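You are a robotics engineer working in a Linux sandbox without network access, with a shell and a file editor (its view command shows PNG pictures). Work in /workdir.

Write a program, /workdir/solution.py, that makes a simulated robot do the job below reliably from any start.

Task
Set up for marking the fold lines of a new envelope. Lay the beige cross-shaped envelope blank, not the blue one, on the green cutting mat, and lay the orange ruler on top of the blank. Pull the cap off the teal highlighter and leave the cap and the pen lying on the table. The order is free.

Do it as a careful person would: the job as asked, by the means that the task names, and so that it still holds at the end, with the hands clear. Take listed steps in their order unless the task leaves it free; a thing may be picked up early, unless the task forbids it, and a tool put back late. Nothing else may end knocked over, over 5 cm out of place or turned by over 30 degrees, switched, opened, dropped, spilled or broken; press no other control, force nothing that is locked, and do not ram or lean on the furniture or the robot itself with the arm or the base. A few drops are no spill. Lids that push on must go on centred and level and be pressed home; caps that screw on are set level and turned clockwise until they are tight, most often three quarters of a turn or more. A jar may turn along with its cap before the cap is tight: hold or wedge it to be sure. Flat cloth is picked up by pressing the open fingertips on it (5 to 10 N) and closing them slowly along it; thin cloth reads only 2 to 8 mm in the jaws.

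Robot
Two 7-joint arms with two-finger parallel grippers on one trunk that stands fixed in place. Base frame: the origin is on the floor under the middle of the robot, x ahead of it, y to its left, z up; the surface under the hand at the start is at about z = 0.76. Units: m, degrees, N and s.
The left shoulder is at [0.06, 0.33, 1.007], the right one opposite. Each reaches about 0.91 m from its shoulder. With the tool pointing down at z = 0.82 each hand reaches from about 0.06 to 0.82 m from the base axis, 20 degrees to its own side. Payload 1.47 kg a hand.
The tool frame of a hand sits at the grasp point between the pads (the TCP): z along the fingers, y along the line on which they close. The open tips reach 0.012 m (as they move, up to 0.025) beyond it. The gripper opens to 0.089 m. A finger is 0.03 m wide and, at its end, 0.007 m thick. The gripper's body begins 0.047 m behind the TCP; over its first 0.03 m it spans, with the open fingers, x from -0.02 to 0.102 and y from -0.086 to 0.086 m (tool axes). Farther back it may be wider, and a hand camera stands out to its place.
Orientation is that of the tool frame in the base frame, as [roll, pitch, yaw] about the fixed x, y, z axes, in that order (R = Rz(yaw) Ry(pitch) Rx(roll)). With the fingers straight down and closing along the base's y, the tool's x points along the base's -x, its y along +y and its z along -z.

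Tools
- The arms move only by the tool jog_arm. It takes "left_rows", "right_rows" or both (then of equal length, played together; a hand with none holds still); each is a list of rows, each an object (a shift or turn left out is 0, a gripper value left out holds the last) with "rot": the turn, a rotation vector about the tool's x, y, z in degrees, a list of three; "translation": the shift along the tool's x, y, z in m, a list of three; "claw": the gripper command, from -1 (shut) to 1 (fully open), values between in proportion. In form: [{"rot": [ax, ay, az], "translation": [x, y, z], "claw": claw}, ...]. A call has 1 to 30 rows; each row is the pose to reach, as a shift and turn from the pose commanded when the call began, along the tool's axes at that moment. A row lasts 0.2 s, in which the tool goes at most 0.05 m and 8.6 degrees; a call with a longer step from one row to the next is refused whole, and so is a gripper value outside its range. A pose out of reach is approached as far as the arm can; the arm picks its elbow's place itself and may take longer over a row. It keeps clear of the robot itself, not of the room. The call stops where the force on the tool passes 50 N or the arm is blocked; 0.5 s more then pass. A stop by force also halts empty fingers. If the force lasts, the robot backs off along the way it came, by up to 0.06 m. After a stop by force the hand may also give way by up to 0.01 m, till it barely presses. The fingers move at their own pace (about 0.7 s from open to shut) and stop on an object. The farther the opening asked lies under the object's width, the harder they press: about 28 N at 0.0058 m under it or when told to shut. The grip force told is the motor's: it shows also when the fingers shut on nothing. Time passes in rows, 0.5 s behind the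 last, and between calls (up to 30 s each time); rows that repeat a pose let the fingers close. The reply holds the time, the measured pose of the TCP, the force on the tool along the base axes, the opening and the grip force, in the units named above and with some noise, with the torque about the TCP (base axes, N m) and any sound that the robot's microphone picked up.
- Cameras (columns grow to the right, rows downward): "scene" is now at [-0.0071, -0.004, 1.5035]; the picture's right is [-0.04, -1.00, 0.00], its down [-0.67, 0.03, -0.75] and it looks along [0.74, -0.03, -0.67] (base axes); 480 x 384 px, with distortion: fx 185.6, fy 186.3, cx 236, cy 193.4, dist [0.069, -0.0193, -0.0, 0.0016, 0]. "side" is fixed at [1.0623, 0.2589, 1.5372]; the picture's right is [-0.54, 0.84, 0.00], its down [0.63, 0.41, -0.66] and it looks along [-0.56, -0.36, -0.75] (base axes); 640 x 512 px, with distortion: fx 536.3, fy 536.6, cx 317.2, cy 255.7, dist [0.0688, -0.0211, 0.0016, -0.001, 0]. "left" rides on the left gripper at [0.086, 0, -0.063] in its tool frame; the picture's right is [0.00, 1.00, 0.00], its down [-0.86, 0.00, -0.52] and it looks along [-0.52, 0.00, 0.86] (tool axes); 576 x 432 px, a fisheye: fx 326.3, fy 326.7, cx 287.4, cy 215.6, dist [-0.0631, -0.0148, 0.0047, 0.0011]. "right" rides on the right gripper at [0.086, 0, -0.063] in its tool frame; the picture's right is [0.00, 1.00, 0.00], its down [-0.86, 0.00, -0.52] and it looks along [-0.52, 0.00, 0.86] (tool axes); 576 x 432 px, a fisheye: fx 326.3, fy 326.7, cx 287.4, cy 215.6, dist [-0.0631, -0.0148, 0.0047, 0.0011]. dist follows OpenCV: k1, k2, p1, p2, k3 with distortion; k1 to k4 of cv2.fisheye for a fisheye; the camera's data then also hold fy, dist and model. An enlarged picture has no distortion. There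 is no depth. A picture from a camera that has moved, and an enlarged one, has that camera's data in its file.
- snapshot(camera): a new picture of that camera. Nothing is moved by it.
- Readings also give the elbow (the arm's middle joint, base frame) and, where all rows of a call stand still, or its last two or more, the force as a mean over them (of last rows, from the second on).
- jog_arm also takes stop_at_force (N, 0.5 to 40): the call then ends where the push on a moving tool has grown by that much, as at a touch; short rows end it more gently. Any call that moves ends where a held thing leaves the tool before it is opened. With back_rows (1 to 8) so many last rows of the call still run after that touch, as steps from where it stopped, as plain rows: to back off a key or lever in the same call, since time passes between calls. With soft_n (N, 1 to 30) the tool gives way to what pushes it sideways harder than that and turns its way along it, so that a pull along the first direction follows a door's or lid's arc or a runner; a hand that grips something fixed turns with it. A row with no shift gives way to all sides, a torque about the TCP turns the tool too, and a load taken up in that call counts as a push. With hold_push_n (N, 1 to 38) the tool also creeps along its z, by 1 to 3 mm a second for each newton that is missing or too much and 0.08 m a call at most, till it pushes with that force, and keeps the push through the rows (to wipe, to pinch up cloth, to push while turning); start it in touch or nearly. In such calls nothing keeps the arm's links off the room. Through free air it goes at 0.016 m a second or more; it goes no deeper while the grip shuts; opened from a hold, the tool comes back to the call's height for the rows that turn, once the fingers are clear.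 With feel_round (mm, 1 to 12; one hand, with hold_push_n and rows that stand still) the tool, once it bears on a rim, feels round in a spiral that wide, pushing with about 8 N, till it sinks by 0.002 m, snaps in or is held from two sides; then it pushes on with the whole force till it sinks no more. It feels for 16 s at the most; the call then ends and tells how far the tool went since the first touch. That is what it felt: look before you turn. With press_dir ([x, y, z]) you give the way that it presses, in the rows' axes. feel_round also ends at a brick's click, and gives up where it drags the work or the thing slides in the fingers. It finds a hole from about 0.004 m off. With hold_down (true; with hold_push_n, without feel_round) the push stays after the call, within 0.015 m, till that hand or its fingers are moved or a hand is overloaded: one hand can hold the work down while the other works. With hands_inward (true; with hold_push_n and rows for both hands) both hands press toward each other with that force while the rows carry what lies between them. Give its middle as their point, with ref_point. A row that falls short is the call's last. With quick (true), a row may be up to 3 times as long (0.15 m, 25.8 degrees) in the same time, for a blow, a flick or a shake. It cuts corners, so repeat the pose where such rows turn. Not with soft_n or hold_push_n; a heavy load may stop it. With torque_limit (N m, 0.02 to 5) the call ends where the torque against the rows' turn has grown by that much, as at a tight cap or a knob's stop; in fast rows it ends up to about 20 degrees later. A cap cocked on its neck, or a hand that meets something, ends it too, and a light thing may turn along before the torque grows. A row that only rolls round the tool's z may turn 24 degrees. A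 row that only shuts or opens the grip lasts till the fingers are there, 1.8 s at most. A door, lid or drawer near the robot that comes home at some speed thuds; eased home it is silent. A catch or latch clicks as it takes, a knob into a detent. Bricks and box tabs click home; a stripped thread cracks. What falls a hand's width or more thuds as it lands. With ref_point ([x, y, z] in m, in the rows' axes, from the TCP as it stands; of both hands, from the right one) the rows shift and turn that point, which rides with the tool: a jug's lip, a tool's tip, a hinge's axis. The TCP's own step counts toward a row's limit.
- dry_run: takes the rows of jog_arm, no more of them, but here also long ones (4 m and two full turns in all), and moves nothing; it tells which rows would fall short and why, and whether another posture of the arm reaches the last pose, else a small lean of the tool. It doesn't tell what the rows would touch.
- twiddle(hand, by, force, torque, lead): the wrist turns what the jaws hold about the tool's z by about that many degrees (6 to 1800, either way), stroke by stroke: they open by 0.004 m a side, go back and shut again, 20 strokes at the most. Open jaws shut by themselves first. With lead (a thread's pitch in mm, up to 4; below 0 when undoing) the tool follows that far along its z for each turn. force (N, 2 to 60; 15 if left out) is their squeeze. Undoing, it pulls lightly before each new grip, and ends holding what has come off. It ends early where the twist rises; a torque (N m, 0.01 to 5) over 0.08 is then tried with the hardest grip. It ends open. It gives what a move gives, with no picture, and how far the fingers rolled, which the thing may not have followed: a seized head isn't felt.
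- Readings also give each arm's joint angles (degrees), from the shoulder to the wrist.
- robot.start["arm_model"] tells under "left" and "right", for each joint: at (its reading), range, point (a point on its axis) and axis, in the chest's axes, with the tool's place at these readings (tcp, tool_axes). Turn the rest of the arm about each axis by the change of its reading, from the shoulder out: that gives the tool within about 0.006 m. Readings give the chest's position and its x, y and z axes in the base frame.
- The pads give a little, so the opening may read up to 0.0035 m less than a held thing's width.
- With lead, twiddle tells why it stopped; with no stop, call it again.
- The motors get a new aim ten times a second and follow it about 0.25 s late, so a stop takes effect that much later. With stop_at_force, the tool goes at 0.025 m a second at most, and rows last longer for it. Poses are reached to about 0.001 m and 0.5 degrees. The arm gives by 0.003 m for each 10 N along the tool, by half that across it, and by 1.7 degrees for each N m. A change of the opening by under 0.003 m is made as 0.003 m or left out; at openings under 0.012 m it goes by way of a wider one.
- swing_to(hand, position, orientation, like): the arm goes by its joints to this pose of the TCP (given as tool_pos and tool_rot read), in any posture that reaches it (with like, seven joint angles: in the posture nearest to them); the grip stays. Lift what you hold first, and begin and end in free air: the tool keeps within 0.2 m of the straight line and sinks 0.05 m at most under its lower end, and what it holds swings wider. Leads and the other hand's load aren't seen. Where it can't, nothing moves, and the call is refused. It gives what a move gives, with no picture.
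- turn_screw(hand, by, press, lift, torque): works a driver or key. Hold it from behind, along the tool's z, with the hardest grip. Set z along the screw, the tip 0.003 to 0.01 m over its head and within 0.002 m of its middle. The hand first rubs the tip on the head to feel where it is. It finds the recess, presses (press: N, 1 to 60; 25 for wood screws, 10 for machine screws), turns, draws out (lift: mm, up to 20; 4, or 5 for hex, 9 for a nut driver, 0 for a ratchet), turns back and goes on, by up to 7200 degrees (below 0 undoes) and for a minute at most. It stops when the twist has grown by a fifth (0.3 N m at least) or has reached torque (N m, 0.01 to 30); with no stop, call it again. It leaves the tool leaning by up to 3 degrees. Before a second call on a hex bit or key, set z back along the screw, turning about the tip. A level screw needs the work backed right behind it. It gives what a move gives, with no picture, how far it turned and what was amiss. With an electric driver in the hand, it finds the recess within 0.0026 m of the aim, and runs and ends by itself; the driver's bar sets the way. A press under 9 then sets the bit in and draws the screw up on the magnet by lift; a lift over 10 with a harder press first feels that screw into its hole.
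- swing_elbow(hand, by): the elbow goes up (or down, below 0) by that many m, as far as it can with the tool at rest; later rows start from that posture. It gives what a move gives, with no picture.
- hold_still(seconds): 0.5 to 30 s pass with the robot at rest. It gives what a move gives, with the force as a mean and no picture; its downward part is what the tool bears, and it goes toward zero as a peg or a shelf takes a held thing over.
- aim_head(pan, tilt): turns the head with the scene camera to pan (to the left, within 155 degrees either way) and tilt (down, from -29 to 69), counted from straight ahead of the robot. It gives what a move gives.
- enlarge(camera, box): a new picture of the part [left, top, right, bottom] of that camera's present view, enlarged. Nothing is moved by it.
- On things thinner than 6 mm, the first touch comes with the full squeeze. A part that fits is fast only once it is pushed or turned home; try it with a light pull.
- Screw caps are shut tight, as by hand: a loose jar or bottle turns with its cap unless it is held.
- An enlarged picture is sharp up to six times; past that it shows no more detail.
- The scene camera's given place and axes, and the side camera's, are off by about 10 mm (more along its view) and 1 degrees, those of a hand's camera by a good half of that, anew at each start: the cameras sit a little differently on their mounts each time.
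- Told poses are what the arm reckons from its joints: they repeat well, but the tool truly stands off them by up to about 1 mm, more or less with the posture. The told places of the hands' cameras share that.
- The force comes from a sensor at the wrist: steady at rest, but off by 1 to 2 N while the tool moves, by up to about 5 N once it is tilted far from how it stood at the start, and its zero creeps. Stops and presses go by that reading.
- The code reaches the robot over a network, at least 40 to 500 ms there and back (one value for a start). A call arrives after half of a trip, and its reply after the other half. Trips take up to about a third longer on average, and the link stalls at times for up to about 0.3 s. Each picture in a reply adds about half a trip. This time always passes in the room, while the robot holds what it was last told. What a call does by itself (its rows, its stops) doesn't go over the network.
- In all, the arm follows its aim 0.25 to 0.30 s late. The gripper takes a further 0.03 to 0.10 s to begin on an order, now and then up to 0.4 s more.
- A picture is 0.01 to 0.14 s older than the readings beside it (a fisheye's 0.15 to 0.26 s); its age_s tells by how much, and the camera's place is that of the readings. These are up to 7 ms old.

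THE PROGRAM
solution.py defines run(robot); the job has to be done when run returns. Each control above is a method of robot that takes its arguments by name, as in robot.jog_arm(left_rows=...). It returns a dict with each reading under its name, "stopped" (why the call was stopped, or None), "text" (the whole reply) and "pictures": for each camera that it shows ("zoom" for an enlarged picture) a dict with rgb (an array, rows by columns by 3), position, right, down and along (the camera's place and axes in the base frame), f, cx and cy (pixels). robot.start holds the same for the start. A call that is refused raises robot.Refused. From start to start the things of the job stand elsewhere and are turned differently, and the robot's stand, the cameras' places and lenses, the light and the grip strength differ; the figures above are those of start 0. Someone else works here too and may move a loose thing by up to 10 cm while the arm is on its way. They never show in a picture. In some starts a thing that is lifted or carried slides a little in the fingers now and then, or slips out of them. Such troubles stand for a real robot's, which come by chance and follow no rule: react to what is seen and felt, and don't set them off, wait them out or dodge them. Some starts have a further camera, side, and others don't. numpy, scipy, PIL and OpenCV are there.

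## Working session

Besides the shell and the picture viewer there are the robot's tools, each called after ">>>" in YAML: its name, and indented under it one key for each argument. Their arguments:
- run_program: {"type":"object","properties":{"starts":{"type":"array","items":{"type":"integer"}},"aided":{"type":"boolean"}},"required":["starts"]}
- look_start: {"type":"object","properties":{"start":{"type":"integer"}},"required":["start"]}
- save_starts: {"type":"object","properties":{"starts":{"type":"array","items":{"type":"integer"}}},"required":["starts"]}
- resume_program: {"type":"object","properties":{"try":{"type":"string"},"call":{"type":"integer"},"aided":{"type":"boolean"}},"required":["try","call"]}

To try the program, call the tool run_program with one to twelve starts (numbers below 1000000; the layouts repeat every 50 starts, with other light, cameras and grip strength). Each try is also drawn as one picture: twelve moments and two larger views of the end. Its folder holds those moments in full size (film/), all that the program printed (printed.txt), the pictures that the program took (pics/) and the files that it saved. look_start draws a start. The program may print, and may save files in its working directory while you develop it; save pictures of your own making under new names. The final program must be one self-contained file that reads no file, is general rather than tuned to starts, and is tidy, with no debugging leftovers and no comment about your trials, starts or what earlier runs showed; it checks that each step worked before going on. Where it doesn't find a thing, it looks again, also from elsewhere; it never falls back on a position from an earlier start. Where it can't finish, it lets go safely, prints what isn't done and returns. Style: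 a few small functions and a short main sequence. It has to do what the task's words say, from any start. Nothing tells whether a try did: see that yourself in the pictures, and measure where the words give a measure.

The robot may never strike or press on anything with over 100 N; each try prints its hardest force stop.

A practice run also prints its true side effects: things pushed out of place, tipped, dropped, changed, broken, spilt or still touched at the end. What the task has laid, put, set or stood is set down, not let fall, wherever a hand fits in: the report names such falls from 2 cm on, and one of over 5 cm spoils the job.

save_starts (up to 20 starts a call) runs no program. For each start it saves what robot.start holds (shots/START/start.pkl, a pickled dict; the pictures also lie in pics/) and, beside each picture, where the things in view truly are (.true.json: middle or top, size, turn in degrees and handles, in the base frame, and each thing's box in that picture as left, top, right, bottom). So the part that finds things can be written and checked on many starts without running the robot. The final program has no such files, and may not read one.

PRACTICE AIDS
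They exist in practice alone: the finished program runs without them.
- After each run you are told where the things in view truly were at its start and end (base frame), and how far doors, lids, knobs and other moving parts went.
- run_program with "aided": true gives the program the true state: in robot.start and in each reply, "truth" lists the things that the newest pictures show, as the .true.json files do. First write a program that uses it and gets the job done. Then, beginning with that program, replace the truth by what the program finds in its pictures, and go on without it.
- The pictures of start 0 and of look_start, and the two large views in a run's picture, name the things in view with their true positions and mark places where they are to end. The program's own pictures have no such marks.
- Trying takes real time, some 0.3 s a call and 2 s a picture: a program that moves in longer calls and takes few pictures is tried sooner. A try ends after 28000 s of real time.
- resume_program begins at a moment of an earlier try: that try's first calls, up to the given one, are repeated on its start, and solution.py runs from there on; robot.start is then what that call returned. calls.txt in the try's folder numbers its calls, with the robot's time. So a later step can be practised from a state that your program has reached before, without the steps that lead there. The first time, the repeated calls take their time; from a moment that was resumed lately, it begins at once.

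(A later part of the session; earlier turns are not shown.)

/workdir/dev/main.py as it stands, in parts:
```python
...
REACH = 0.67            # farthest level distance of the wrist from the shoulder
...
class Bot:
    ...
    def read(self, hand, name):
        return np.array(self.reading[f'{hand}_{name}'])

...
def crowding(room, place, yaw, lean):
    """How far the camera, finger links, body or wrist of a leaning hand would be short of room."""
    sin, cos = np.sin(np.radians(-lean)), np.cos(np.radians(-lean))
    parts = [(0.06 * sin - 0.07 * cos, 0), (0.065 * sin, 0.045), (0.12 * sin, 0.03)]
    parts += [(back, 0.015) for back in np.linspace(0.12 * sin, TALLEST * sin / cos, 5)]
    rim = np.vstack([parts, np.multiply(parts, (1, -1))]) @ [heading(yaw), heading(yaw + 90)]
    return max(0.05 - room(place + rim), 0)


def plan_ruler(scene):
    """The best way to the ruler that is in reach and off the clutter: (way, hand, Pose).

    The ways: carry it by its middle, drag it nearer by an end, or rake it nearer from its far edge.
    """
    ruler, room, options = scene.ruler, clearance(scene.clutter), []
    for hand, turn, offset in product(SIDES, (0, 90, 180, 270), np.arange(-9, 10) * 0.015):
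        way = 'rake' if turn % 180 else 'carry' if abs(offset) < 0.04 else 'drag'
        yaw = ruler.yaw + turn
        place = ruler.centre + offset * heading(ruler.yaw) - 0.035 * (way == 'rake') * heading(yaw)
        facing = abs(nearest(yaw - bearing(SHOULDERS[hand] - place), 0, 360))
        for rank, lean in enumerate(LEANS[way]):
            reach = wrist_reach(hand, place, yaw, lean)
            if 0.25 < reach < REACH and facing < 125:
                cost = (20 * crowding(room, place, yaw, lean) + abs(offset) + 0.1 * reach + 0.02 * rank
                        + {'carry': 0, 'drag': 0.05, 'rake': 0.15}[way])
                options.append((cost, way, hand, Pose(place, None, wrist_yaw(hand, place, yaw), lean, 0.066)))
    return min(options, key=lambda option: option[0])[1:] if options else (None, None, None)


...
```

```bash
cd /workdir; python - <<'EOF'
s = open('dev/main.py').read()
def rep(a, b):
    global s
    assert s.count(a) == 1, a
    s = s.replace(a, b)
rep("max(0.05 - room(place + rim), 0)", "max(0.065 - room(place + rim), 0)")
rep("- 0.035 * (way == 'rake')", "- 0.025 * (way == 'rake')")
rep('''            if 0.25 < reach < REACH and facing < 125:
                cost = (20 * crowding(room, place, yaw, lean) + abs(offset) + 0.1 * reach + 0.02 * rank
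                        + {'carry': 0, 'drag': 0.05, 'rake': 0.15}[way])
''', '''            if 0.25 < reach < REACH + 0.025 and facing < 125:
                cost = (20 * crowding(room, place, yaw, lean) + (3 if reach > REACH else 0.1) * reach
                        + abs(offset) + 0.02 * rank + {'carry': 0, 'drag': 0.05, 'rake': 0.15}[way])
''')
open('dev/main.py', 'w').write(s)
EOF
python dev/t4.py; python dev/t6.py main
```

```text
0 [ 0.19 -0.1 ] -88 rake-r o0.00 y-177 l-45 b0.24 pull0.14 > carry-r o0.00 y-88 l-40 b0.12
1 [ 0.26 -0.05] -70 rake-r o0.00 y-160 l-45 b0.28 pull0.06 > carry-l o0.03 y110 l-40 b0.27
5 [ 0.23 -0.05] -87 rake-r o0.06 y-177 l-45 b0.23 pull0.12 > carry-r o0.00 y-87 l-40 b0.14
13 [ 0.29 -0.07] 73 rake-r o-0.02 y-197 l-45 b0.24 pull0.06 > carry-r o0.00 y-107 l-40 b0.13
21 [ 0.33 -0.2 ] 13 carry-r o0.00 y-166 l-20 b0.12
24 [ 0.27 -0.24] 0 drag-r o-0.07 y-179 l-40 b0.09 pull0.04 > carry-r o-0.02 y-179 l-40 b0.10
34 [ 0.25 -0.07] 86 rake-r o-0.00 y-184 l-35 b0.27 pull0.04 > carry-r o0.00 y-93 l-40 b0.12
36 [ 0.27 -0.06] -76 rake-l o0.00 y194 l-55 b0.28 pull0.06 > carry-l o0.00 y104 l-20 b0.28
main Counter({'c': 86, 'rc': 39, 'dc': 21, 'rrc': 4})
([0.4, 0.1], [0.29, -0.27], 14, 'rc', -0.001)
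([0.45, 0.05], [0.27, -0.26], 17, 'c', -0.003)
([0.45, 0.05], [0.26, -0.26], 23, 'rc', -0.002)
([0.45, 0.0], [0.32, -0.27], 13, 'rc', 0.004)
([0.5, 0.05], [0.26, -0.24], -5, 'c', 0.006)
([0.45, 0.05], [0.29, -0.26], 23, 'rc', -0.002)
([0.45, 0.1], [0.41, -0.22], 21, 'c', -0.007)
([0.5, 0.05], [0.27, -0.24], -5, 'c', 0.007)
([0.5, 0.05], [0.41, -0.26], -5, 'dc', 0.005)
([0.45, 0.0], [0.28, -0.25], 13, 'dc', 0.001)
([0.45, 0.05], [0.2, -0.3], 23, 'rc', 0.002)
([0.45, 0.1], [0.34, -0.23], 21, 'rc', -0.003)
```

```bash
cd /workdir; grep -n enlarge runs/028_start21/calls.txt; cat dev/main.py dev/dbg.py > solution.py; echo "del STEPS['pulling the cap off the highlighter']" >> solution.py
```

```text
5:5 10.3 s enlarge
20:20 32.7 s enlarge
26:26 44.0 s enlarge
39:39 69.3 s enlarge
50:50 90.5 s enlarge
76:76 140.1 s enlarge
92:92 169.8 s enlarge
```

>>> resume_program:
  try: "016_start24"
  call: 50
  aided: true

```text
start 24: the program ran to its end; ended at 172 s after 51 calls; force stops 0; side effects: none; picture: runs/029_start24/film.png
truly, at the start (base frame, m): envelope blank middle [0.454, 0.267, 0.761], its own corners [[0.325, 0.338, 0.76], [0.307, 0.254, 0.76], [0.592, 0.2, 0.765], [0.607, 0.272, 0.765]], 100% lying open; green mat top [0.45, 0.001, 0.762], turned 0.0 degrees; ruler middle [0.755, -0.266, 0.761], turned -180.0 degrees; highlighter middle [0.42, -0.23, 0.768], turned -89.0 degrees; cutting mat middle [0.45, 0.0, 0.761], turned 0.0 degrees; highlighter cap middle [0.419, -0.183, 0.769], turned 91.0 degrees; glue nozzle middle [0.733, -0.34, 0.935], turned to 0.0 degrees (shut 0.0, open 180.0); long thin paper wedge middle [0.697, 0.169, 0.76], its own corners [[0.653, 0.192, 0.76], [0.649, 0.179, 0.76], [0.744, 0.151, 0.76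], [0.743, 0.155, 0.76]], 100% lying open; long wide paper wedge middle [0.71, 0.176, 0.76], its own corners [[0.666, 0.208, 0.761], [0.653, 0.194, 0.76], [0.76, 0.151, 0.761], [0.666, 0.208, 0.761]], 100% lying open; finished envelope middle [0.617, -0.441, 0.761], its own corners [[0.505, -0.406, 0.76], [0.511, -0.492, 0.76], [0.594, -0.48, 0.761], [0.589, -0.406, 0.761]], 52% lying open; glue bottle middle [0.733, -0.34, 0.842], turned -90.0 degrees; paper scrap middle [0.731, 0.172, 0.76], its own corners [[0.725, 0.176, 0.76], [0.725, 0.176, 0.76], [0.733, 0.167, 0.76], [0.733, 0.178, 0.76]], 100% lying open; paper scrap middle [0.729, 0.192, 0.76], its own corners [[0.722, 0.196, 0.76], [0.714, 0.187, 0.76], [0.74, 0.193, 0.76], [0.74, 0.193, 0.76]], 100% lying open; paper strip middle [0.731, 0.184, 0.76], its own corners [[0.703, 0.184, 0.76], [0.703, 0.184, 0.76], [0.754, 0.184, 0.76], [0.738, 0.191, 0.76]], 100% lying open; right table drawer middle [0.437, -0.37, 0.664], slid to 0.0 (shut 0.0, open 0.31); paper strip middle [0.736, 0.216, 0.76], its own corners [[0.716, 0.233, 0.76], [0.743, 0.192, 0.76], [0.758, 0.201, 0.76], [0.727, 0.239, 0.76]], 100% lying open
truly, at the end (base frame, m): envelope blank middle [0.447, -0.003, 0.763], its own corners [[0.305, 0.04, 0.763], [0.305, -0.047, 0.763], [0.596, -0.04, 0.763], [0.596, 0.034, 0.763]], 100% lying open; green mat top [0.45, 0.0, 0.762], turned 0.0 degrees; ruler middle [0.45, 0.003, 0.764], turned -177.0 degrees; highlighter middle [0.42, -0.23, 0.768], turned -89.0 degrees; finished envelope middle [0.617, -0.441, 0.761], its own corners [[0.505, -0.406, 0.76], [0.511, -0.492, 0.76], [0.594, -0.48, 0.761], [0.589, -0.406, 0.761]], 52% lying open; right table drawer middle [0.437, -0.37, 0.664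], slid to 0.0 (shut 0.0, open 0.31); left table drawer middle [0.437, 0.37, 0.664], slid to 0.0 (shut 0.0, open 0.31); invitation card middle [0.62, -0.59, 0.76], its own corners [[0.573, -0.536, 0.76], [0.563, -0.633, 0.76], [0.666, -0.644, 0.76], [0.677, -0.547, 0.76]], 100% lying open; letter middle [0.66, 0.5, 0.76], its own corners [[0.551, 0.543, 0.76], [0.56, 0.438, 0.76], [0.769, 0.457, 0.76], [0.76, 0.561, 0.76]], 100% lying open; highlighter cap middle [0.419, -0.183, 0.769], turned 91.0 degrees; glue nozzle middle [0.736, -0.343, 0.935], turned to 0.0 degrees (shut 0.0, open 180.0); blank paper label middle [0.63, -0.7, 0.76], its own corners [[0.597, -0.712, 0.76], [0.656, -0.723, 0.76], [0.662, -0.688, 0.76], [0.603, -0.678, 0.76]], 100% lying open; glue bottle middle [0.736, -0.343, 0.842], turned -96.0 degrees
truly, parts that move: glue nozzle turns from 0 (shut) to 180 (open) degrees: 0 at the start, 0 to 0 on the way, 0 at the end; right table drawer slides from 0 (shut) to 310 (open) mm: 0 at the start, 0 to 0 on the way, 0 at the end; left table drawer slides from 0 (shut) to 310 (open) mm: 0 at the start, 0 to 0 on the way, 0 at the end; ink pad lid turns from 0 (shut) to 125 (open) degrees: -0 at the start, -0 to -0 on the way, -0 at the end

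t89 m450,23,0 b450,18,1 r846,-255,0 p418,-206,90
  land {'r': ([-135, -1], -180, -52)} r[4, -10]e[8, 8] r[-4, -12]e[0, 6] pinch 11s 7.9
t124 m450,23,0 b450,18,1 r746,-181,-1 p418,-205,90
  land {'r': ([0, 0], -181, -40)} r[0, -12]e[2, 7] r[-4, -12]e[-2, 7] pinch 14s 5.8 b[4, -16]e[7, 7]
t170 m450,23,0 b450,20,0 r452,25,3 p418,-205,90
All done.
```

```bash
cd /workdir; wc -l dev/main.py; cat dev/main.py
```

```text
593 dev/main.py
"""Lay the envelope blank on the cutting mat, the ruler on the blank, and uncap the highlighter.

Each round parks the arms, surveys the desk and does one action for the first step that is still
open. Places are (x, y) in the base frame, heights count from the desk, angles are in degrees.
"""
from collections import Counter, namedtuple
from contextlib import suppress
from itertools import product

import cv2
import numpy as np
from scipy.spatial.transform import Rotation

DESK = 0.76
SIDES = {'left': 1, 'right': -1}
SHOULDERS = {hand: np.array([0.06, 0.33 * side]) for hand, side in SIDES.items()}
WRIST = 0.247           # from the TCP back to the wrist
REACH = 0.67            # farthest level distance of the wrist from the shoulder
FULL_GAP = 0.0887
PARK_JOINTS = [-27, -28, 0, 137, 0, 70, -27]
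HIGH, HOVER, LOW = 0.25, 0.10, 0.042
TALLEST = 0.21          # the hand keeps aside from other things up to this height
LEANS = {'carry': (-40, -20), 'drag': (-40, -20, -52), 'rake': (-35, -45, -55)}
ATTEMPTS = 8

CELL = 0.002
GRID = np.stack(np.meshgrid(np.arange(0.10, 1.16, CELL), np.arange(-0.70, 0.76, CELL), indexing='ij'), -1)

Thing = namedtuple('Thing', 'kind mask centre yaw length width')
Scene = namedtuple('Scene', 'mat blank ruler pen clutter')
Pose = namedtuple('Pose', 'place height yaw lean gap', defaults=[None] * 5)
norm = np.linalg.norm


class Setback(Exception):
    """An action did not go as planned; the desk has to be surveyed again."""


def check(condition, complaint):
    if not condition:
        raise Setback(complaint)


# ---------------------------------------------------------------- geometry

def heading(yaw):
    return np.array([np.cos(np.radians(yaw)), np.sin(np.radians(yaw))])


def bearing(vector):
    return np.degrees(np.arctan2(vector[1], vector[0]))


def nearest(yaw, wanted, period=180):
    """The angle equivalent to yaw that lies nearest to wanted."""
    return wanted + (yaw - wanted + period / 2) % period - period / 2


def tool_rotation(yaw, lean, roll=0):
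    """Fingers down, tips leaning toward the heading yaw, closing across it, camera behind it."""
    return Rotation.from_euler('ZXY', [yaw, roll, 180 - lean], degrees=True)


def wrist_yaw(hand, place, yaw):
    """The winding of a heading that keeps the last joint off its limits."""
    return nearest(yaw, bearing(place - SHOULDERS[hand]) + 180 * SIDES[hand], 360)


def wrist_reach(hand, place, yaw, lean):
    return norm(place - WRIST * np.sin(np.radians(lean)) * heading(yaw) - SHOULDERS[hand])


def inside(thing, margin=0.0):
    """The grid cells within a thing's bounding rectangle."""
    offset = GRID - thing.centre
    return ((np.abs(offset @ heading(thing.yaw)) < thing.length / 2 + margin)
            & (np.abs(offset @ heading(thing.yaw + 90)) < thing.width / 2 + margin))


def clearance(mask):
    """A function that tells how far the nearest of some places is from the mask."""
    distance = cv2.distanceTransform(np.uint8(~mask), cv2.DIST_L2, 5) * CELL

    def least(places):
        cells = np.clip((np.array(places) - GRID[0, 0]) / CELL, 0, np.array(mask.shape) - 1).astype(int)
        return distance[cells[:, 0], cells[:, 1]].min()
    return least


# ---------------------------------------------------------------- vision

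def project(picture, points):
    """Pixel places of base-frame points; far outside the picture where the lens cannot see."""
    offset = points - picture['position']
    x, y, z = (offset @ picture[axis] for axis in ('right', 'down', 'along'))
    k = list(picture.get('dist', [])) + [0.0] * 5
    radius = np.hypot(x, y) + 1e-9
    angle = np.arctan2(radius, z)
    if picture.get('model') == 'fisheye':
        spread = angle * np.polyval([k[3], k[2], k[1], k[0], 1], angle ** 2)
    else:
        tangent = np.tan(np.minimum(angle, 1.0))
        spread = tangent * np.polyval([k[4], k[1], k[0], 1], tangent ** 2)
    column = picture['cx'] + picture['f'] * x * spread / radius
    row = picture['cy'] + picture.get('fy', picture['f']) * y * spread / radius
    return np.float32(np.where(angle < 0.95, [column, row], -1e4))


class View:
    """A picture laid onto the desk's grid and sorted by colour. gap is a hand camera's finger gap."""

    def __init__(self, picture, gap=None, height=0.002):
        column, row = project(picture, np.dstack([GRID, np.full(GRID.shape[:2], DESK + height)]))
        rows, columns = picture['rgb'].shape[:2]
        self.seen = (column > 1) & (column < columns - 2) & (row > 1) & (row < rows - 2)
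        if gap is not None:
            ahead, aside = (row - picture['cy']) / picture['f'], np.abs(column - picture['cx']) / picture['f']
            self.seen &= (ahead < 0.06) | ((ahead < 0.5) & (aside < 4 * gap - 0.03))
        rgb = cv2.remap(cv2.GaussianBlur(np.float32(picture['rgb']), (0, 0), 0.7), column, row, cv2.INTER_LINEAR) + 4
        red, blue = np.log(rgb[..., 0] / rgb[..., 1]), np.log(rgb[..., 2] / rgb[..., 1])
        self.red = red
        level = rgb.max(-1)
        self.bright = self.seen & (level > 75)
        lit = self.seen & (level > 55) & (level > 0.45 * cv2.dilate(level, np.ones((9, 9))))
        green = self.seen & (red < -0.4) & (blue > -0.6) & (blue < 0.25) & (level > 25)
        self.teal = green & (blue > (min(np.median(blue[green]) + 0.11, -0.1) if green.any() else 0))
        self.colours = {
            'mat': green,
            'pen': green,
            'ruler': lit & (red > 0.35) & (red + blue < 0.0),
            'blank': lit & (red > 0.0) & (red < 0.35) & (red + blue < -0.03) & (blue > -0.7)}


def morph(mask, operation, size):
    disc = cv2.getStructuringElement(cv2.MORPH_ELLIPSE, (int(size / CELL) | 1,) * 2)
    return cv2.morphologyEx(np.uint8(mask), operation, disc) > 0


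def area(mask):
    return mask.sum() * CELL ** 2


def blobs(mask, least_area, closing=0.006, opening=0.01):
    """The cleaned, connected parts of a mask, largest first."""
    mask = morph(morph(mask, cv2.MORPH_CLOSE, closing), cv2.MORPH_OPEN, opening)
    count, labels, stats, _ = cv2.connectedComponentsWithStats(np.uint8(mask))
    large = [i for i in range(1, count) if stats[i, cv2.CC_STAT_AREA] * CELL ** 2 > least_area]
    return sorted((labels == i for i in large), key=area, reverse=True)


def outline(kind, mask):
    """A thing with the rectangle round its mask: the smallest for the mat, else on its main axis."""
    points = GRID[mask]
    if kind == 'mat':
        _, (first, second), yaw = cv2.minAreaRect(np.float32(points))
        yaw += 90 * (second > first)
    else:
        yaw = bearing(np.linalg.eigh(np.cov(points.T))[1][:, 1])
    axes = np.array([heading(yaw), heading(yaw + 90)])
    low, high = (points @ axes.T).min(0), (points @ axes.T).max(0)
    return Thing(kind, mask, (low + high) / 2 @ axes, nearest(yaw, 0), *(high - low))


def find_mat(view):
    """The green pieces that make a rectangle with no bare desk in it; the blank may hide much of it."""
    mat = None
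    for piece in blobs(view.colours['mat'], 4e-4):
        joined = outline('mat', piece | mat.mask if mat else piece)
        if view.teal[piece].mean() < 0.5 and joined.length < 0.33 and joined.width < 0.25:
            mat = joined
    if mat and mat.length > 0.27 and mat.width > 0.19:
        covered = morph(view.colours['mat'] | view.colours['blank'] | view.colours['ruler'], cv2.MORPH_CLOSE, 0.012)
        if covered[inside(mat, -0.008)].mean() > 0.93:
            return mat


def find_blank(view):
    """The large beige shape that is far from filling its bounding rectangle."""
    beige = view.colours['blank']
    covered = view.colours['ruler'] & morph(beige, cv2.MORPH_CLOSE, 0.05)
    for piece in blobs(beige | covered, 0.025, closing=0.012, opening=0.04):
        blank = outline('blank', piece)
        filling = area(piece) / (blank.length * blank.width)
        if 0.24 < blank.length < 0.35 and 0.18 < blank.width < 0.27 and 0.45 < filling < 0.72:
            return blank


def find_ruler(view):
    """The long straight strip that is a deeper orange than a wooden floor."""
    for piece in blobs(view.colours['ruler'], 0.003):
        ruler = outline('ruler', piece)
        if 0.2 < ruler.length < 0.35 and 0.018 < ruler.width < 0.06 and np.median(view.red[piece]) > 0.47:
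            return ruler


def find_pen(view):
    """The teal parts, which are bluer than the mat: one with the cap on, two with it off."""
    parts = [outline('pen', piece) for piece in blobs(view.teal, 4e-4, closing=0.008, opening=0.012)]
    parts = [part for part in parts if part.length < 0.16 and 0.015 < part.width < 0.05]
    parts = [part for part in parts if norm(part.centre - parts[0].centre) < 0.22]
    if parts and parts[0].length > (0.055 if len(parts) > 1 else 0.1):
        return parts


def track(view, thing):
    """How far a thing lies, in a hand camera's view, from where the survey placed it."""
    evidence = view.seen * np.where(view.colours[thing.kind], 1, -1)
    for cover in {'mat': ['blank', 'ruler'], 'blank': ['ruler']}.get(thing.kind, []):
        evidence[view.colours[cover]] = 0
    reach = int(0.12 / CELL)
    rim = morph(thing.mask, cv2.MORPH_DILATE, 0.024)
    left, top, wide, tall = cv2.boundingRect(np.uint8(rim))
    model = np.float32(2 * thing.mask - 1 * rim)[top:top + tall, left:left + wide]
    window = np.pad(np.float32(evidence), reach)[top:top + tall + 2 * reach, left:left + wide + 2 * reach]
    score = cv2.GaussianBlur(cv2.matchTemplate(window, model, cv2.TM_CCORR), (0, 0), 2)
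    steps = np.moveaxis(np.indices(score.shape), 0, -1) - reach
    i, j = np.unravel_index(np.argmax(score - 0.05 * (steps ** 2).sum(-1)), score.shape)
    found = window[i:i + tall, j:j + wide][model > 0]
    check(area(found > 0) > max(5e-4, area(found < 0)), f'the {thing.kind} is not under the hand')
    return steps[i, j] * CELL


# ---------------------------------------------------------------- the robot

class Bot:
    """Both arms and the cameras. A Pose field that is None keeps its present value."""

    def __init__(self, robot):
        self.robot, self.reading = robot, robot.start
        self.turns = dict.fromkeys(SIDES, (0.0, 0.0))       # the yaw and lean last aimed at
        self.free_force = dict.fromkeys(SIDES, 0.0)

    def read(self, hand, name):
        return np.array(self.reading[f'{hand}_{name}'])

    def place(self, hand):
        return self.read(hand, 'tool_pos')[:2]

    def height(self, hand):
        return self.read(hand, 'tool_pos')[2] - DESK

    def rotation(self, hand):
        return Rotation.from_euler('xyz', self.read(hand, 'tool_rot'), degrees=True)

    def state(self, hand):
        """The measured x, y, height, yaw, lean and roll."""
        yaw, roll, pitch = (self.rotation(hand) * tool_rotation(0, 0)).as_euler('ZXY', degrees=True)
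        return np.array([*self.place(hand), self.height(hand), nearest(yaw, self.turns[hand][0], 360), -pitch, roll])

    def row(self, hand, state, gap):
        """The jog row that leads to a state."""
        back = self.rotation(hand).inv()
        row = {'translation': back.apply(state[:3] + [0, 0, DESK] - self.read(hand, 'tool_pos')).tolist(),
               'rot': (back * tool_rotation(*state[3:])).as_rotvec(degrees=True).tolist()}
        if gap is not None:
            row['claw'] = 2 * gap / FULL_GAP - 1
        return row

    def jog(self, paths, goals, **options):
        """Play the hands' paths of states in one call; return what went wrong, if anything."""
        rows = {f'{hand}_rows': [self.row(hand, state, goals[hand].gap) for state in path] for hand, path in paths.items()}
        try:
            self.reading = self.robot.jog_arm(**rows, **options)
        except self.robot.Refused as refusal:
            return str(refusal)
        trouble = self.reading['stopped']
        for hand, path in paths.items():
            self.turns[hand] = tuple(path[-1, 3:5])
            miss = self.state(hand) - path[-1]
            if norm(miss[:2]) > 0.012 or norm(miss[3:]) > 3:
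                self.turns[hand] = tuple(self.state(hand)[3:5])
                trouble = trouble or 'an arm fell short'
        return trouble

    def move(self, goals, step=0.04, turn=7.0, wait=0, may_stop=False, **options):
        """Move hands along straight lines to their Poses, at most step and turn in a row."""
        spans = {}
        for hand, goal in goals.items():
            kept = (self.place(hand), self.height(hand), *self.turns[hand])
            spans[hand] = np.hstack([old if new is None else new for old, new in zip(kept, goal)] + [0]) - self.state(hand)
        count = 1 + int(max(max(norm(span[:3]) / step, norm(span[3:]) / turn) for span in spans.values()))
        shares = np.minimum(np.arange(1, count + wait + 1) / count, 1)
        paths = {hand: self.state(hand) + np.outer(shares, span) for hand, span in spans.items()}
        for first in range(0, len(shares), 22):
            trouble = self.jog({hand: path[first:first + 22] for hand, path in paths.items()}, goals, **options)
            if trouble:
                return check(may_stop, trouble)

    def go(self, hand, *pose, gap=None, **options):
        self.move({hand: Pose(*pose, gap=gap)}, **options)

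    def lift(self, hand, by, **options):
        self.go(hand, None, self.height(hand) + by, **options)

    def press(self, hand, force, *pose, **options):
        """Move while the fingertips push down with a force."""
        down = self.rotation(hand).inv().apply([0, 0, -1]).tolist()
        self.go(hand, *pose, hold_push_n=max(1.0, force + self.free_force[hand]), press_dir=down, **options)

    def touch(self, hand):
        self.free_force[hand] = float(self.read(hand, 'force')[2])
        self.go(hand, None, 0.008, step=0.004, stop_at_force=2, may_stop=True)

    def grips(self, hand):
        return self.read(hand, 'finger_force') > 3 and self.read(hand, 'opening') > 0.01

    def hand_view(self, hand, height=0.002):
        picture = self.robot.snapshot(camera=hand)['pictures'][hand]
        return View(picture, self.read(hand, 'opening'), height)

    def head_view(self):
        return View(self.robot.enlarge(camera='scene', box=[100, 90, 380, 290])['pictures']['zoom'])

    def locate(self, hands, thing):
        height = 0.008 if thing.kind == 'pen' else 0.002
        return np.mean([track(self.hand_view(hand, height), thing) for hand in hands], axis=0)

    def land(self, thing, goals):
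        """Set the fingertips down at Poses planned for a thing; return how far off the plan it lay."""
        for height in (HIGH, HOVER):
            self.move({hand: goal._replace(height=height) for hand, goal in goals.items()})
        shift = self.locate(goals, thing)
        check(norm(shift) < 0.045, f'the {thing.kind} has moved')
        self.move({hand: Pose(goal.place + shift, LOW) for hand, goal in goals.items()}, step=0.02)
        for hand in goals:
            self.touch(hand)
            check(0.012 < self.height(hand) < 0.037, f'the fingers did not land by the {thing.kind}')
        return shift

    def confirm(self, hand, thing, shift):
        check(norm(self.locate([hand], thing) - shift) < 0.03, f'the {thing.kind} has moved')

    def let_go(self, hands):
        """Set down what the hands hold, open them and raise them."""
        for hand in hands:
            if self.grips(hand) and self.height(hand) > 0.033:
                self.touch(hand)
        self.move({hand: Pose(height=self.height(hand) + 0.001, gap=max(0.044, min(self.read(hand, 'opening'), FULL_GAP)))
                   for hand in hands}, may_stop=True)
        self.move({hand: Pose(height=HIGH) for hand in hands}, step=0.03, may_stop=True)

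    def park(self):
        """Let go and take both arms out of the head's view, elbows up."""
        low = [hand for hand in SIDES if self.height(hand) < HIGH - 0.05]
        if low:
            self.let_go(low)
        self.move({hand: Pose((0.36, 0.48 * side), HIGH, 180 * side, 0) for hand, side in SIDES.items()}, may_stop=True)
        for (hand, side), height in product(SIDES.items(), (HIGH, HIGH, HIGH + 0.05, HIGH + 0.1)):
            if np.abs(self.read(hand, 'joint angles') - PARK_JOINTS).max() > 25:
                with suppress(self.robot.Refused):
                    self.reading = self.robot.swing_to(hand=hand, position=[0.36, 0.48 * side, DESK + height],
                                                       orientation=[180, 0, 0], like=PARK_JOINTS)
                    self.turns[hand] = (180.0 * side, 0.0)

    def views(self):
        """Views of the desk from one place after another, the best first."""
        for pan, tilt in ((0, 52), (-20, 50), (20, 50), (0, 64)):
            self.robot.aim_head(pan=pan, tilt=tilt)
            yield self.head_view()
        for hand, side in SIDES.items():
            self.go(hand, (0.45, 0.15 * side), 0.42, 180 * side, -35, gap=FULL_GAP, may_stop=True)
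            view = self.hand_view(hand)
            self.park()
            yield view


def survey(bot):
    """Find the things of the job, looking from elsewhere for any that is missing."""
    bot.park()
    found, clutter = [None] * 4, None
    for view in bot.views():
        found = [old or find(view) for old, find in zip(found, (find_mat, find_blank, find_ruler, find_pen))]
        if clutter is None:
            clutter = morph(morph(view.bright, cv2.MORPH_CLOSE, 0.008), cv2.MORPH_OPEN, 0.024)
        if all(found):
            break
    for thing in found[:3] + (found[3] or []):
        if thing:
            clutter &= ~inside(thing, 0.008)
    return Scene(*found, clutter)


# ---------------------------------------------------------------- the blank

def blank_done(scene):
    if not (scene.mat and scene.blank):
        return False
    slack = 2.5 if ruler_done(scene) else 1
    return (norm(scene.blank.centre - scene.mat.centre) < 0.012 * slack
            and abs(nearest(scene.blank.yaw - scene.mat.yaw, 0)) < 6 * slack)


def panel(blank):
    """The middle of the panel where the blank's flaps cross."""
    depth = cv2.distanceTransform(np.uint8(blank.mask), cv2.DIST_L2, 5)
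    return GRID[depth > depth.max() - 1].mean(0)


def carried(place, blank, centre, yaw):
    """Where a place on the blank comes to lie when the blank has this centre and yaw."""
    offset = place - blank.centre
    return centre + norm(offset) * heading(bearing(offset) + yaw - blank.yaw)


def climb_mat(bot, hand, blank, mat, outward):
    """Slide the blank up to the mat, bow it so that its flap clears the edge, and push it on."""
    yaw = nearest(blank.yaw + 90, outward)
    place = panel(blank) + 0.02 * heading(yaw)
    yaw = wrist_yaw(hand, place, yaw)
    outward = nearest(outward, yaw)
    bot.go(hand, place, HIGH, yaw, -30, gap=0.08)
    centre = mat.centre + bot.locate([hand], mat)
    bot.confirm(hand, blank, bot.land(blank, {hand: Pose(place, None, yaw, 0, 0.08)}))
    centre += ((mat.width + blank.width) / 2 + 0.02) * heading(outward) - 0.03 * heading(mat.yaw)
    start = carried(place, blank, centre, blank.yaw + outward - yaw)
    bot.press(hand, 4, start, None, outward, step=0.01, turn=3)
    bot.press(hand, 8, wait=1)
    bot.press(hand, 8, gap=0.076, wait=1)
    bot.press(hand, 8, start - 0.05 * heading(outward), step=0.01)
    bot.press(hand, 4, gap=0.08, wait=1)
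    bot.robot.aim_head(pan=0, tilt=52)
    if area(bot.head_view().colours['blank'] & inside(mat, -0.005)) < 3e-4:
        bot.press(hand, 4, start, step=0.01)
        raise Setback('the blank caught on the edge of the mat')
    bot.press(hand, 4, start - 0.115 * heading(outward), step=0.008)


def centre_blank(bot, hand, blank, mat, outward):
    """Draw the blank to the mat's middle by the side flap that lies farther on the mat."""
    yaw = nearest(blank.yaw + 90, outward)
    place = panel(blank) - 0.07 * heading(yaw)
    yaw = wrist_yaw(hand, place, yaw)
    turn = nearest(mat.yaw - blank.yaw, 0)
    shift = bot.land(blank, {hand: Pose(place, None, yaw, 0, 0.044)})
    bot.confirm(hand, blank, shift)
    bot.press(hand, 3, carried(place, blank, mat.centre, blank.yaw + turn) + shift, None, yaw + turn, step=0.01, turn=3)


def lay_blank(bot, scene, attempt):
    blank, mat = scene.blank, scene.mat
    check(blank and mat, 'the blank or the mat was not found')
    hand = 'left' if blank.centre[1] > mat.centre[1] - 0.06 else 'right'
    outward = nearest(mat.yaw + 90, bearing(blank.centre - mat.centre))
    flap = panel(blank) - 0.07 * heading(nearest(blank.yaw + 90, outward))
    on_mat = clearance(~inside(mat))([flap]) > 0.025
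    (centre_blank if on_mat else climb_mat)(bot, hand, blank, mat, outward)


# ---------------------------------------------------------------- the ruler

def ruler_done(scene):
    """The ruler's middle is near the blank's, and most of its length lies on the blank."""
    ruler, blank = scene.ruler, scene.blank
    if not (ruler and blank):
        return False
    return norm(ruler.centre - blank.centre) < 0.04 and area(ruler.mask & blank.mask) > 0.55 * area(ruler.mask)


def crowding(room, place, yaw, lean):
    """How far the camera, finger links, body or wrist of a leaning hand would be short of room."""
    sin, cos = np.sin(np.radians(-lean)), np.cos(np.radians(-lean))
    parts = [(0.06 * sin - 0.07 * cos, 0), (0.065 * sin, 0.045), (0.12 * sin, 0.03)]
    parts += [(back, 0.015) for back in np.linspace(0.12 * sin, TALLEST * sin / cos, 5)]
    rim = np.vstack([parts, np.multiply(parts, (1, -1))]) @ [heading(yaw), heading(yaw + 90)]
    return max(0.065 - room(place + rim), 0)


def plan_ruler(scene):
    """The best way to the ruler that is in reach and off the clutter: (way, hand, Pose).

    The ways: carry it by its middle, drag it nearer by an end, or rake it nearer from its far edge.
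    """
    ruler, room, options = scene.ruler, clearance(scene.clutter), []
    for hand, turn, offset in product(SIDES, (0, 90, 180, 270), np.arange(-9, 10) * 0.015):
        way = 'rake' if turn % 180 else 'carry' if abs(offset) < 0.04 else 'drag'
        yaw = ruler.yaw + turn
        place = ruler.centre + offset * heading(ruler.yaw) - 0.025 * (way == 'rake') * heading(yaw)
        facing = abs(nearest(yaw - bearing(SHOULDERS[hand] - place), 0, 360))
        for rank, lean in enumerate(LEANS[way]):
            reach = wrist_reach(hand, place, yaw, lean)
            if 0.25 < reach < REACH + 0.025 and facing < 125:
                cost = (20 * crowding(room, place, yaw, lean) + (3 if reach > REACH else 0.1) * reach
                        + abs(offset) + 0.02 * rank + {'carry': 0, 'drag': 0.05, 'rake': 0.15}[way])
                options.append((cost, way, hand, Pose(place, None, wrist_yaw(hand, place, yaw), lean, 0.066)))
    return min(options, key=lambda option: option[0])[1:] if options else (None, None, None)


def needed_pull(scene, direction):
    """The shift in a direction after which the ruler can be carried by its middle."""
    for distance in np.arange(0.02, 0.13, 0.02):
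        moved = scene.ruler._replace(centre=scene.ruler.centre + distance * heading(direction))
        if plan_ruler(scene._replace(ruler=moved))[0] == 'carry':
            break
    return (distance + 0.02) * heading(direction)


def pinch_ruler(bot, hand, on_paper):
    """Take the ruler by its thin edges. The grip must be light, or the pads ride up its bevels."""
    for gap in np.linspace(0.066, 0.0315, 9 if on_paper else 5)[1:]:
        bot.press(hand, 3, gap=gap, wait=2, may_stop=True)
        if on_paper:
            bot.lift(hand, 0.005)
            bot.touch(hand)
    for force, gap in [(12, 0.027), (12, 0.027), (7, 0.0273), (12, 0.0267)] * 2:
        bot.press(hand, force, gap=0.0315, wait=3, may_stop=True)
        bot.press(hand, force, gap=gap, wait=1, may_stop=True)
        if bot.grips(hand):
            bot.lift(hand, 0.012, step=0.005, may_stop=True)
            if bot.grips(hand):
                return
            bot.go(hand, gap=0.035)
            bot.touch(hand)
    raise Setback('the fingers found no hold on the ruler')


def carry_ruler(bot, hand, scene, offset, shift):
    """Bring the ruler, held at an offset from its middle, low over the blank and in line with it."""
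    blank = scene.blank
    yaw = nearest(blank.yaw, 180 * SIDES[hand])
    goal = blank.centre + offset * heading(yaw)
    off_pen = 0.04 * heading(bearing(blank.centre - scene.pen[0].centre)) if scene.pen else 0
    bot.lift(hand, 0.015, step=0.005)
    bot.go(hand, goal + shift + off_pen, step=0.02)
    check(bot.grips(hand), 'the ruler slipped out')
    bot.go(hand, goal + shift, None, yaw, turn=4)
    bot.go(hand, goal + bot.locate([hand], blank), step=0.01)


def lay_ruler(bot, scene, attempt):
    ruler, blank = scene.ruler, scene.blank
    check(ruler and blank, 'the ruler or the blank was not found')
    way, hand, pose = plan_ruler(scene)
    check(way, 'the ruler is out of reach')
    shift = bot.land(ruler, {hand: pose})
    if way == 'rake':
        return bot.press(hand, 3.5, bot.place(hand) + 0.02 * heading(pose.yaw) + needed_pull(scene, pose.yaw), step=0.012)
    bot.confirm(hand, ruler, shift)
    pinch_ruler(bot, hand, clearance(blank.mask)([pose.place]) < 0.045)
    if way == 'carry':
        carry_ruler(bot, hand, scene, (pose.place - ruler.centre) @ heading(pose.yaw), shift)
    else:
        bot.go(hand, bot.place(hand) + needed_pull(scene, bearing(blank.centre - ruler.centre)), step=0.015)
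    check(bot.grips(hand), 'the ruler slipped out')
    bot.touch(hand)


# ---------------------------------------------------------------- the highlighter

def cap_done(scene):
    return bool(scene.pen) and len(scene.pen) > 1


def pull_cap(bot, scene, attempt):
    """Grip the highlighter at both ends where it lies and draw one hand away along the desk."""
    check(scene.pen, 'the highlighter was not found')
    pen = scene.pen[0]
    yaw = nearest(pen.yaw, 90)
    depth = (0.011, 0.018, 0.004)[attempt % 3]
    outward = {hand: side * heading(yaw) for hand, side in SIDES.items()}
    places = {hand: pen.centre + (pen.length / 2 - depth) * outward[hand] for hand in SIDES}
    bot.land(pen, {hand: Pose(places[hand], None, wrist_yaw(hand, places[hand], bearing(-outward[hand])), 20, 0.062)
                   for hand in SIDES})
    bot.move({hand: Pose(height=bot.height(hand) + 0.004) for hand in SIDES})
    bot.move({hand: Pose(gap=0.0) for hand in SIDES})
    check(all(map(bot.grips, SIDES)), 'a hand missed the highlighter')
    room = clearance(scene.clutter | (inside(scene.mat) if scene.mat else False))
    puller = max(SIDES, key=lambda hand: room([places[hand] + 0.07 * outward[hand]]))
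    for distance, step in ((0.012, 0.002), (0.05, 0.008)):
        bot.go(puller, bot.place(puller) + distance * outward[puller], step=step)
    check(all(map(bot.grips, SIDES)), 'the highlighter slipped out')


# ---------------------------------------------------------------- the job

STEPS = {'laying the blank on the mat': (blank_done, lay_blank),
         'laying the ruler on the blank': (ruler_done, lay_ruler),
         'pulling the cap off the highlighter': (cap_done, pull_cap)}


def run(robot):
    bot, attempts = Bot(robot), Counter()
    while True:
        scene = survey(bot)
        undone = [name for name, (done, _) in STEPS.items() if not done(scene)]
        name = next((name for name in undone if attempts[name] < ATTEMPTS), None)
        if name is None:
            print('Not done: ' + '; '.join(undone) if undone else 'All done.')
            return
        try:
            STEPS[name][1](bot, scene, attempts[name])
        except Setback as reason:
            print(f'Setback while {name}: {reason}')
        attempts[name] += 1
```

```bash
cd /workdir; cat dev/dbg.py; ls; ls runs | tail -20
```

```text
_run, _locate, _survey, _land, _pinch = run, Bot.locate, survey, Bot.land, pinch_ruler
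class Spy:
    def __init__(s, r): s.r = r; s.truth = []; s.start = r.start; s.Refused = r.Refused
    def __getattr__(s, k):
        f = getattr(s.r, k)
        def g(**kw):
            a = f(**kw)
            if a.get('truth') and k in ('snapshot', 'enlarge'): s.truth = a['truth']
            return a
        return g
def _true(bot, kind):
    T = {t['name']: t for t in bot.robot.truth}
    try:
        if kind == 'mat': return np.array(T['green mat']['top'][:2])
        if kind == 'ruler': return np.array(T['ruler']['centre'][:2])
        if kind == 'blank': return np.array(T['envelope blank']['centre'][:2])
        p = T['highlighter']; return np.array(p['centre'][:2]) - .0085 * heading(p['yaw'])
    except KeyError: return None
mm = lambda v: np.round(np.array(v) * 1000).astype(int).tolist()
def locate(self, hands, thing):
    out = []
    for h in hands:
        s = _locate(self, [h], thing); t = _true(self, thing.kind); out.append(s)
        print(' %s%s' % (thing.kind[0], mm(s)), end='' if t is None else 'e%s' % mm(thing.centre + s - t))
    return np.mean(out, 0)
Bot.locate = locate
def survey(bot):
    s = _survey(bot)
    print('\nt%d' % bot.reading['time_s'], *['%s%d,%d,%d' % (t.kind[0], *mm(t.centre), round(t.yaw)) if t else None for t in list(s[:3]) + (s.pen or [None])])
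    return s
def land(self, thing, goals):
    print('  land', {h[0]: (mm(g.place - thing.centre), round(g.yaw), g.lean) for h, g in goals.items()}, end='')
    return _land(self, thing, goals)
Bot.land = land
def pinch_ruler(bot, hand, p):
    t = bot.reading['time_s']; _pinch(bot, hand, p); print(' pinch %.0fs' % (bot.reading['time_s'] - t), bot.read(hand, 'finger_force'), end='')
def run(robot): _run(Spy(robot))
ATTEMPTS = 5
_init = Bot.__init__
def init(self, robot):
    _init(self, robot)
    if robot.start['time_s'] > 1: self.turns = {h: (180.0 * s, 0.0) for h, s in SIDES.items()}
Bot.__init__ = init
dev
pics
runs
shots
solution.py
start0
018_start24
019_start24
020_start24
021_start8
022_start8
023_start1
023_start13
023_start25
023_start5
024_start13
025_start13
026_start13
027_start13
028_start14
028_start21
028_start23
028_start27
028_start28
028_start36
029_start24
```

```bash
cd /workdir; cp dev/main.py dev/main_v3.py; cat dev/main.py dev/dbg.py > solution.py; sed -n 40,60p runs/028_start21/calls.txt
```

```text
40 73.7 s jog_arm
41 76.2 s jog_arm
42 76.4 s snapshot
43 78.3 s jog_arm
44 80.7 s jog_arm
45 80.9 s snapshot
46 82.3 s jog_arm
47 84.8 s jog_arm
48 89.0 s jog_arm
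49 90.2 s aim_head
50 90.5 s enlarge
51 95.0 s jog_arm
52 96.6 s jog_arm
53 96.8 s snapshot
54 99.5 s jog_arm
55 101.5 s jog_arm
56 101.7 s snapshot
57 103.3 s jog_arm
58 104.8 s jog_arm
59 106.2 s jog_arm
60 107.6 s jog_arm
```

>>> resume_program:
  try: "028_start21"
  call: 50
  aided: true

```text
start 21: the program ran to its end; ended at 196 s after 59 calls; force stops 0; side effects: glue bottle tipped; glue bottle was pushed out of place; picture: runs/030_start21/film.png
truly, at the start (base frame, m): envelope blank middle [0.454, 0.267, 0.761], its own corners [[0.325, 0.338, 0.76], [0.307, 0.254, 0.76], [0.592, 0.2, 0.765], [0.607, 0.272, 0.765]], 100% lying open; green mat top [0.45, 0.001, 0.762], turned 0.0 degrees; ruler middle [0.776, -0.203, 0.761], turned 13.0 degrees; highlighter middle [0.42, -0.23, 0.768], turned -89.0 degrees; highlighter cap middle [0.419, -0.183, 0.769], turned 91.0 degrees; glue nozzle middle [0.733, -0.34, 0.935], turned to 0.0 degrees (shut 0.0, open 180.0); cutting mat middle [0.45, 0.0, 0.761], turned 0.0 degrees; finished envelope middle [0.617, -0.441, 0.761], its own corners [[0.505, -0.406, 0.76], [0.511, -0.492, 0.76], [0.594, -0.48, 0.761], [0.589, -0.406, 0.761]], 52% lying open; glue bottle middle [0.733, -0.34, 0.842], turned -90.0 degrees; right table drawer middle [0.437, -0.37, 0.664], slid to 0.0 (shut 0.0, open 0.31); long thin paper wedge middle [0.697, 0.169, 0.76], its own corners [[0.653, 0.192, 0.76], [0.649, 0.179, 0.76], [0.744, 0.151, 0.76], [0.743, 0.155, 0.76]], 100% lying open; long wide paper wedge middle [0.71, 0.176, 0.76], its own corners [[0.666, 0.208, 0.761], [0.653, 0.194, 0.76], [0.76, 0.151, 0.761], [0.666, 0.208, 0.761]], 100% lying open; paper scrap middle [0.729, 0.192, 0.76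], its own corners [[0.722, 0.196, 0.76], [0.714, 0.187, 0.76], [0.74, 0.193, 0.76], [0.74, 0.193, 0.76]], 100% lying open; paper strip middle [0.731, 0.184, 0.76], its own corners [[0.703, 0.184, 0.76], [0.703, 0.184, 0.76], [0.754, 0.184, 0.76], [0.738, 0.191, 0.76]], 100% lying open; paper strip middle [0.736, 0.216, 0.76], its own corners [[0.716, 0.233, 0.76], [0.743, 0.192, 0.76], [0.758, 0.201, 0.76], [0.727, 0.239, 0.76]], 100% lying open; invitation card middle [0.62, -0.59, 0.76], its own corners [[0.573, -0.536, 0.76], [0.563, -0.633, 0.76], [0.666, -0.644, 0.76], [0.677, -0.547, 0.76]], 100% lying open
truly, at the end (base frame, m): envelope blank middle [0.444, -0.005, 0.763], its own corners [[0.301, 0.036, 0.763], [0.303, -0.05, 0.763], [0.593, -0.039, 0.763], [0.592, 0.035, 0.763]], 100% lying open; green mat top [0.45, 0.0, 0.762], turned 0.0 degrees; ruler middle [0.799, -0.269, 0.762], turned 10.0 degrees; highlighter middle [0.419, -0.293, 0.768], turned -88.0 degrees; finished envelope middle [0.617, -0.441, 0.761], its own corners [[0.505, -0.406, 0.76], [0.511, -0.492, 0.76], [0.594, -0.48, 0.761], [0.589, -0.406, 0.761]], 52% lying open; left table drawer middle [0.437, 0.37, 0.664], slid to 0.0 (shut 0.0, open 0.31); right table drawer middle [0.437, -0.37, 0.664], slid to 0.0 (shut 0.0, open 0.31); invitation card middle [0.62, -0.59, 0.76], its own corners [[0.573, -0.536, 0.76], [0.563, -0.633, 0.76], [0.666, -0.644, 0.76], [0.677, -0.547, 0.76]], 100% lying open; letter middle [0.66, 0.5, 0.76], its own corners [[0.551, 0.543, 0.76], [0.56, 0.438, 0.76], [0.769, 0.457, 0.76], [0.76, 0.561, 0.76]], 100% lying open; highlighter cap middle [0.419, -0.183, 0.769], turned 91.0 degrees; blank paper label middle [0.63, -0.7, 0.76], its own corners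 [[0.597, -0.712, 0.76], [0.656, -0.723, 0.76], [0.662, -0.688, 0.76], [0.603, -0.678, 0.76]], 100% lying open
truly, parts that move: glue nozzle turns from 0 (shut) to 180 (open) degrees: 0 at the start, 0 to 0 on the way, 0 at the end; right table drawer slides from 0 (shut) to 310 (open) mm: 0 at the start, 0 to 0 on the way, 0 at the end; left table drawer slides from 0 (shut) to 310 (open) mm: 0 at the start, 0 to 0 on the way, 0 at the end; ink pad lid turns from 0 (shut) to 125 (open) degrees: -0 at the start, -0 to -0 on the way, -0 at the end

t91 m460,-8,-1 b458,-12,0 r813,-285,9 p428,-232,-90
  land {'r': ([-129, -46], -261, -55)}Setback while laying the ruler on the blank: the ruler is not under the hand

t107 m460,-8,-1 b458,-12,0 r813,-285,9 p428,-232,90
  land {'r': ([-129, -46], -261, -55)}Setback while laying the ruler on the blank: the ruler is not under the hand

t121 m460,-8,-1 b458,-12,0 r813,-285,9 p428,-233,90
  land {'r': ([-129, -46], -261, -55)}Setback while laying the ruler on the blank: the ruler is not under the hand

t135 m460,-8,-1 b458,-12,0 r813,-284,9 p428,-233,89
  land {'r': ([-114, -44], -261, -55)}Setback while laying the ruler on the blank: the ruler is not under the hand

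t150 m460,-8,-1 b458,-12,0 r813,-285,9 p428,-233,90
  land {'r': ([-114, -44], -261, -55)}Setback while laying the ruler on the blank: the ruler is not under the hand

t164 m460,-8,-1 b458,-12,0 r813,-284,9 p427,-233,90
  land {'l': ([0, 50], 270, 20), 'r': ([0, -50], -270, 20)} p[-4, 12]e[3, 1] p[-12, 10]e[-5, -1]
t194 m460,-8,-1 b458,-12,0 r813,-284,9 p425,-321,90 p427,-194,-87
Not done: laying the ruler on the blank
```

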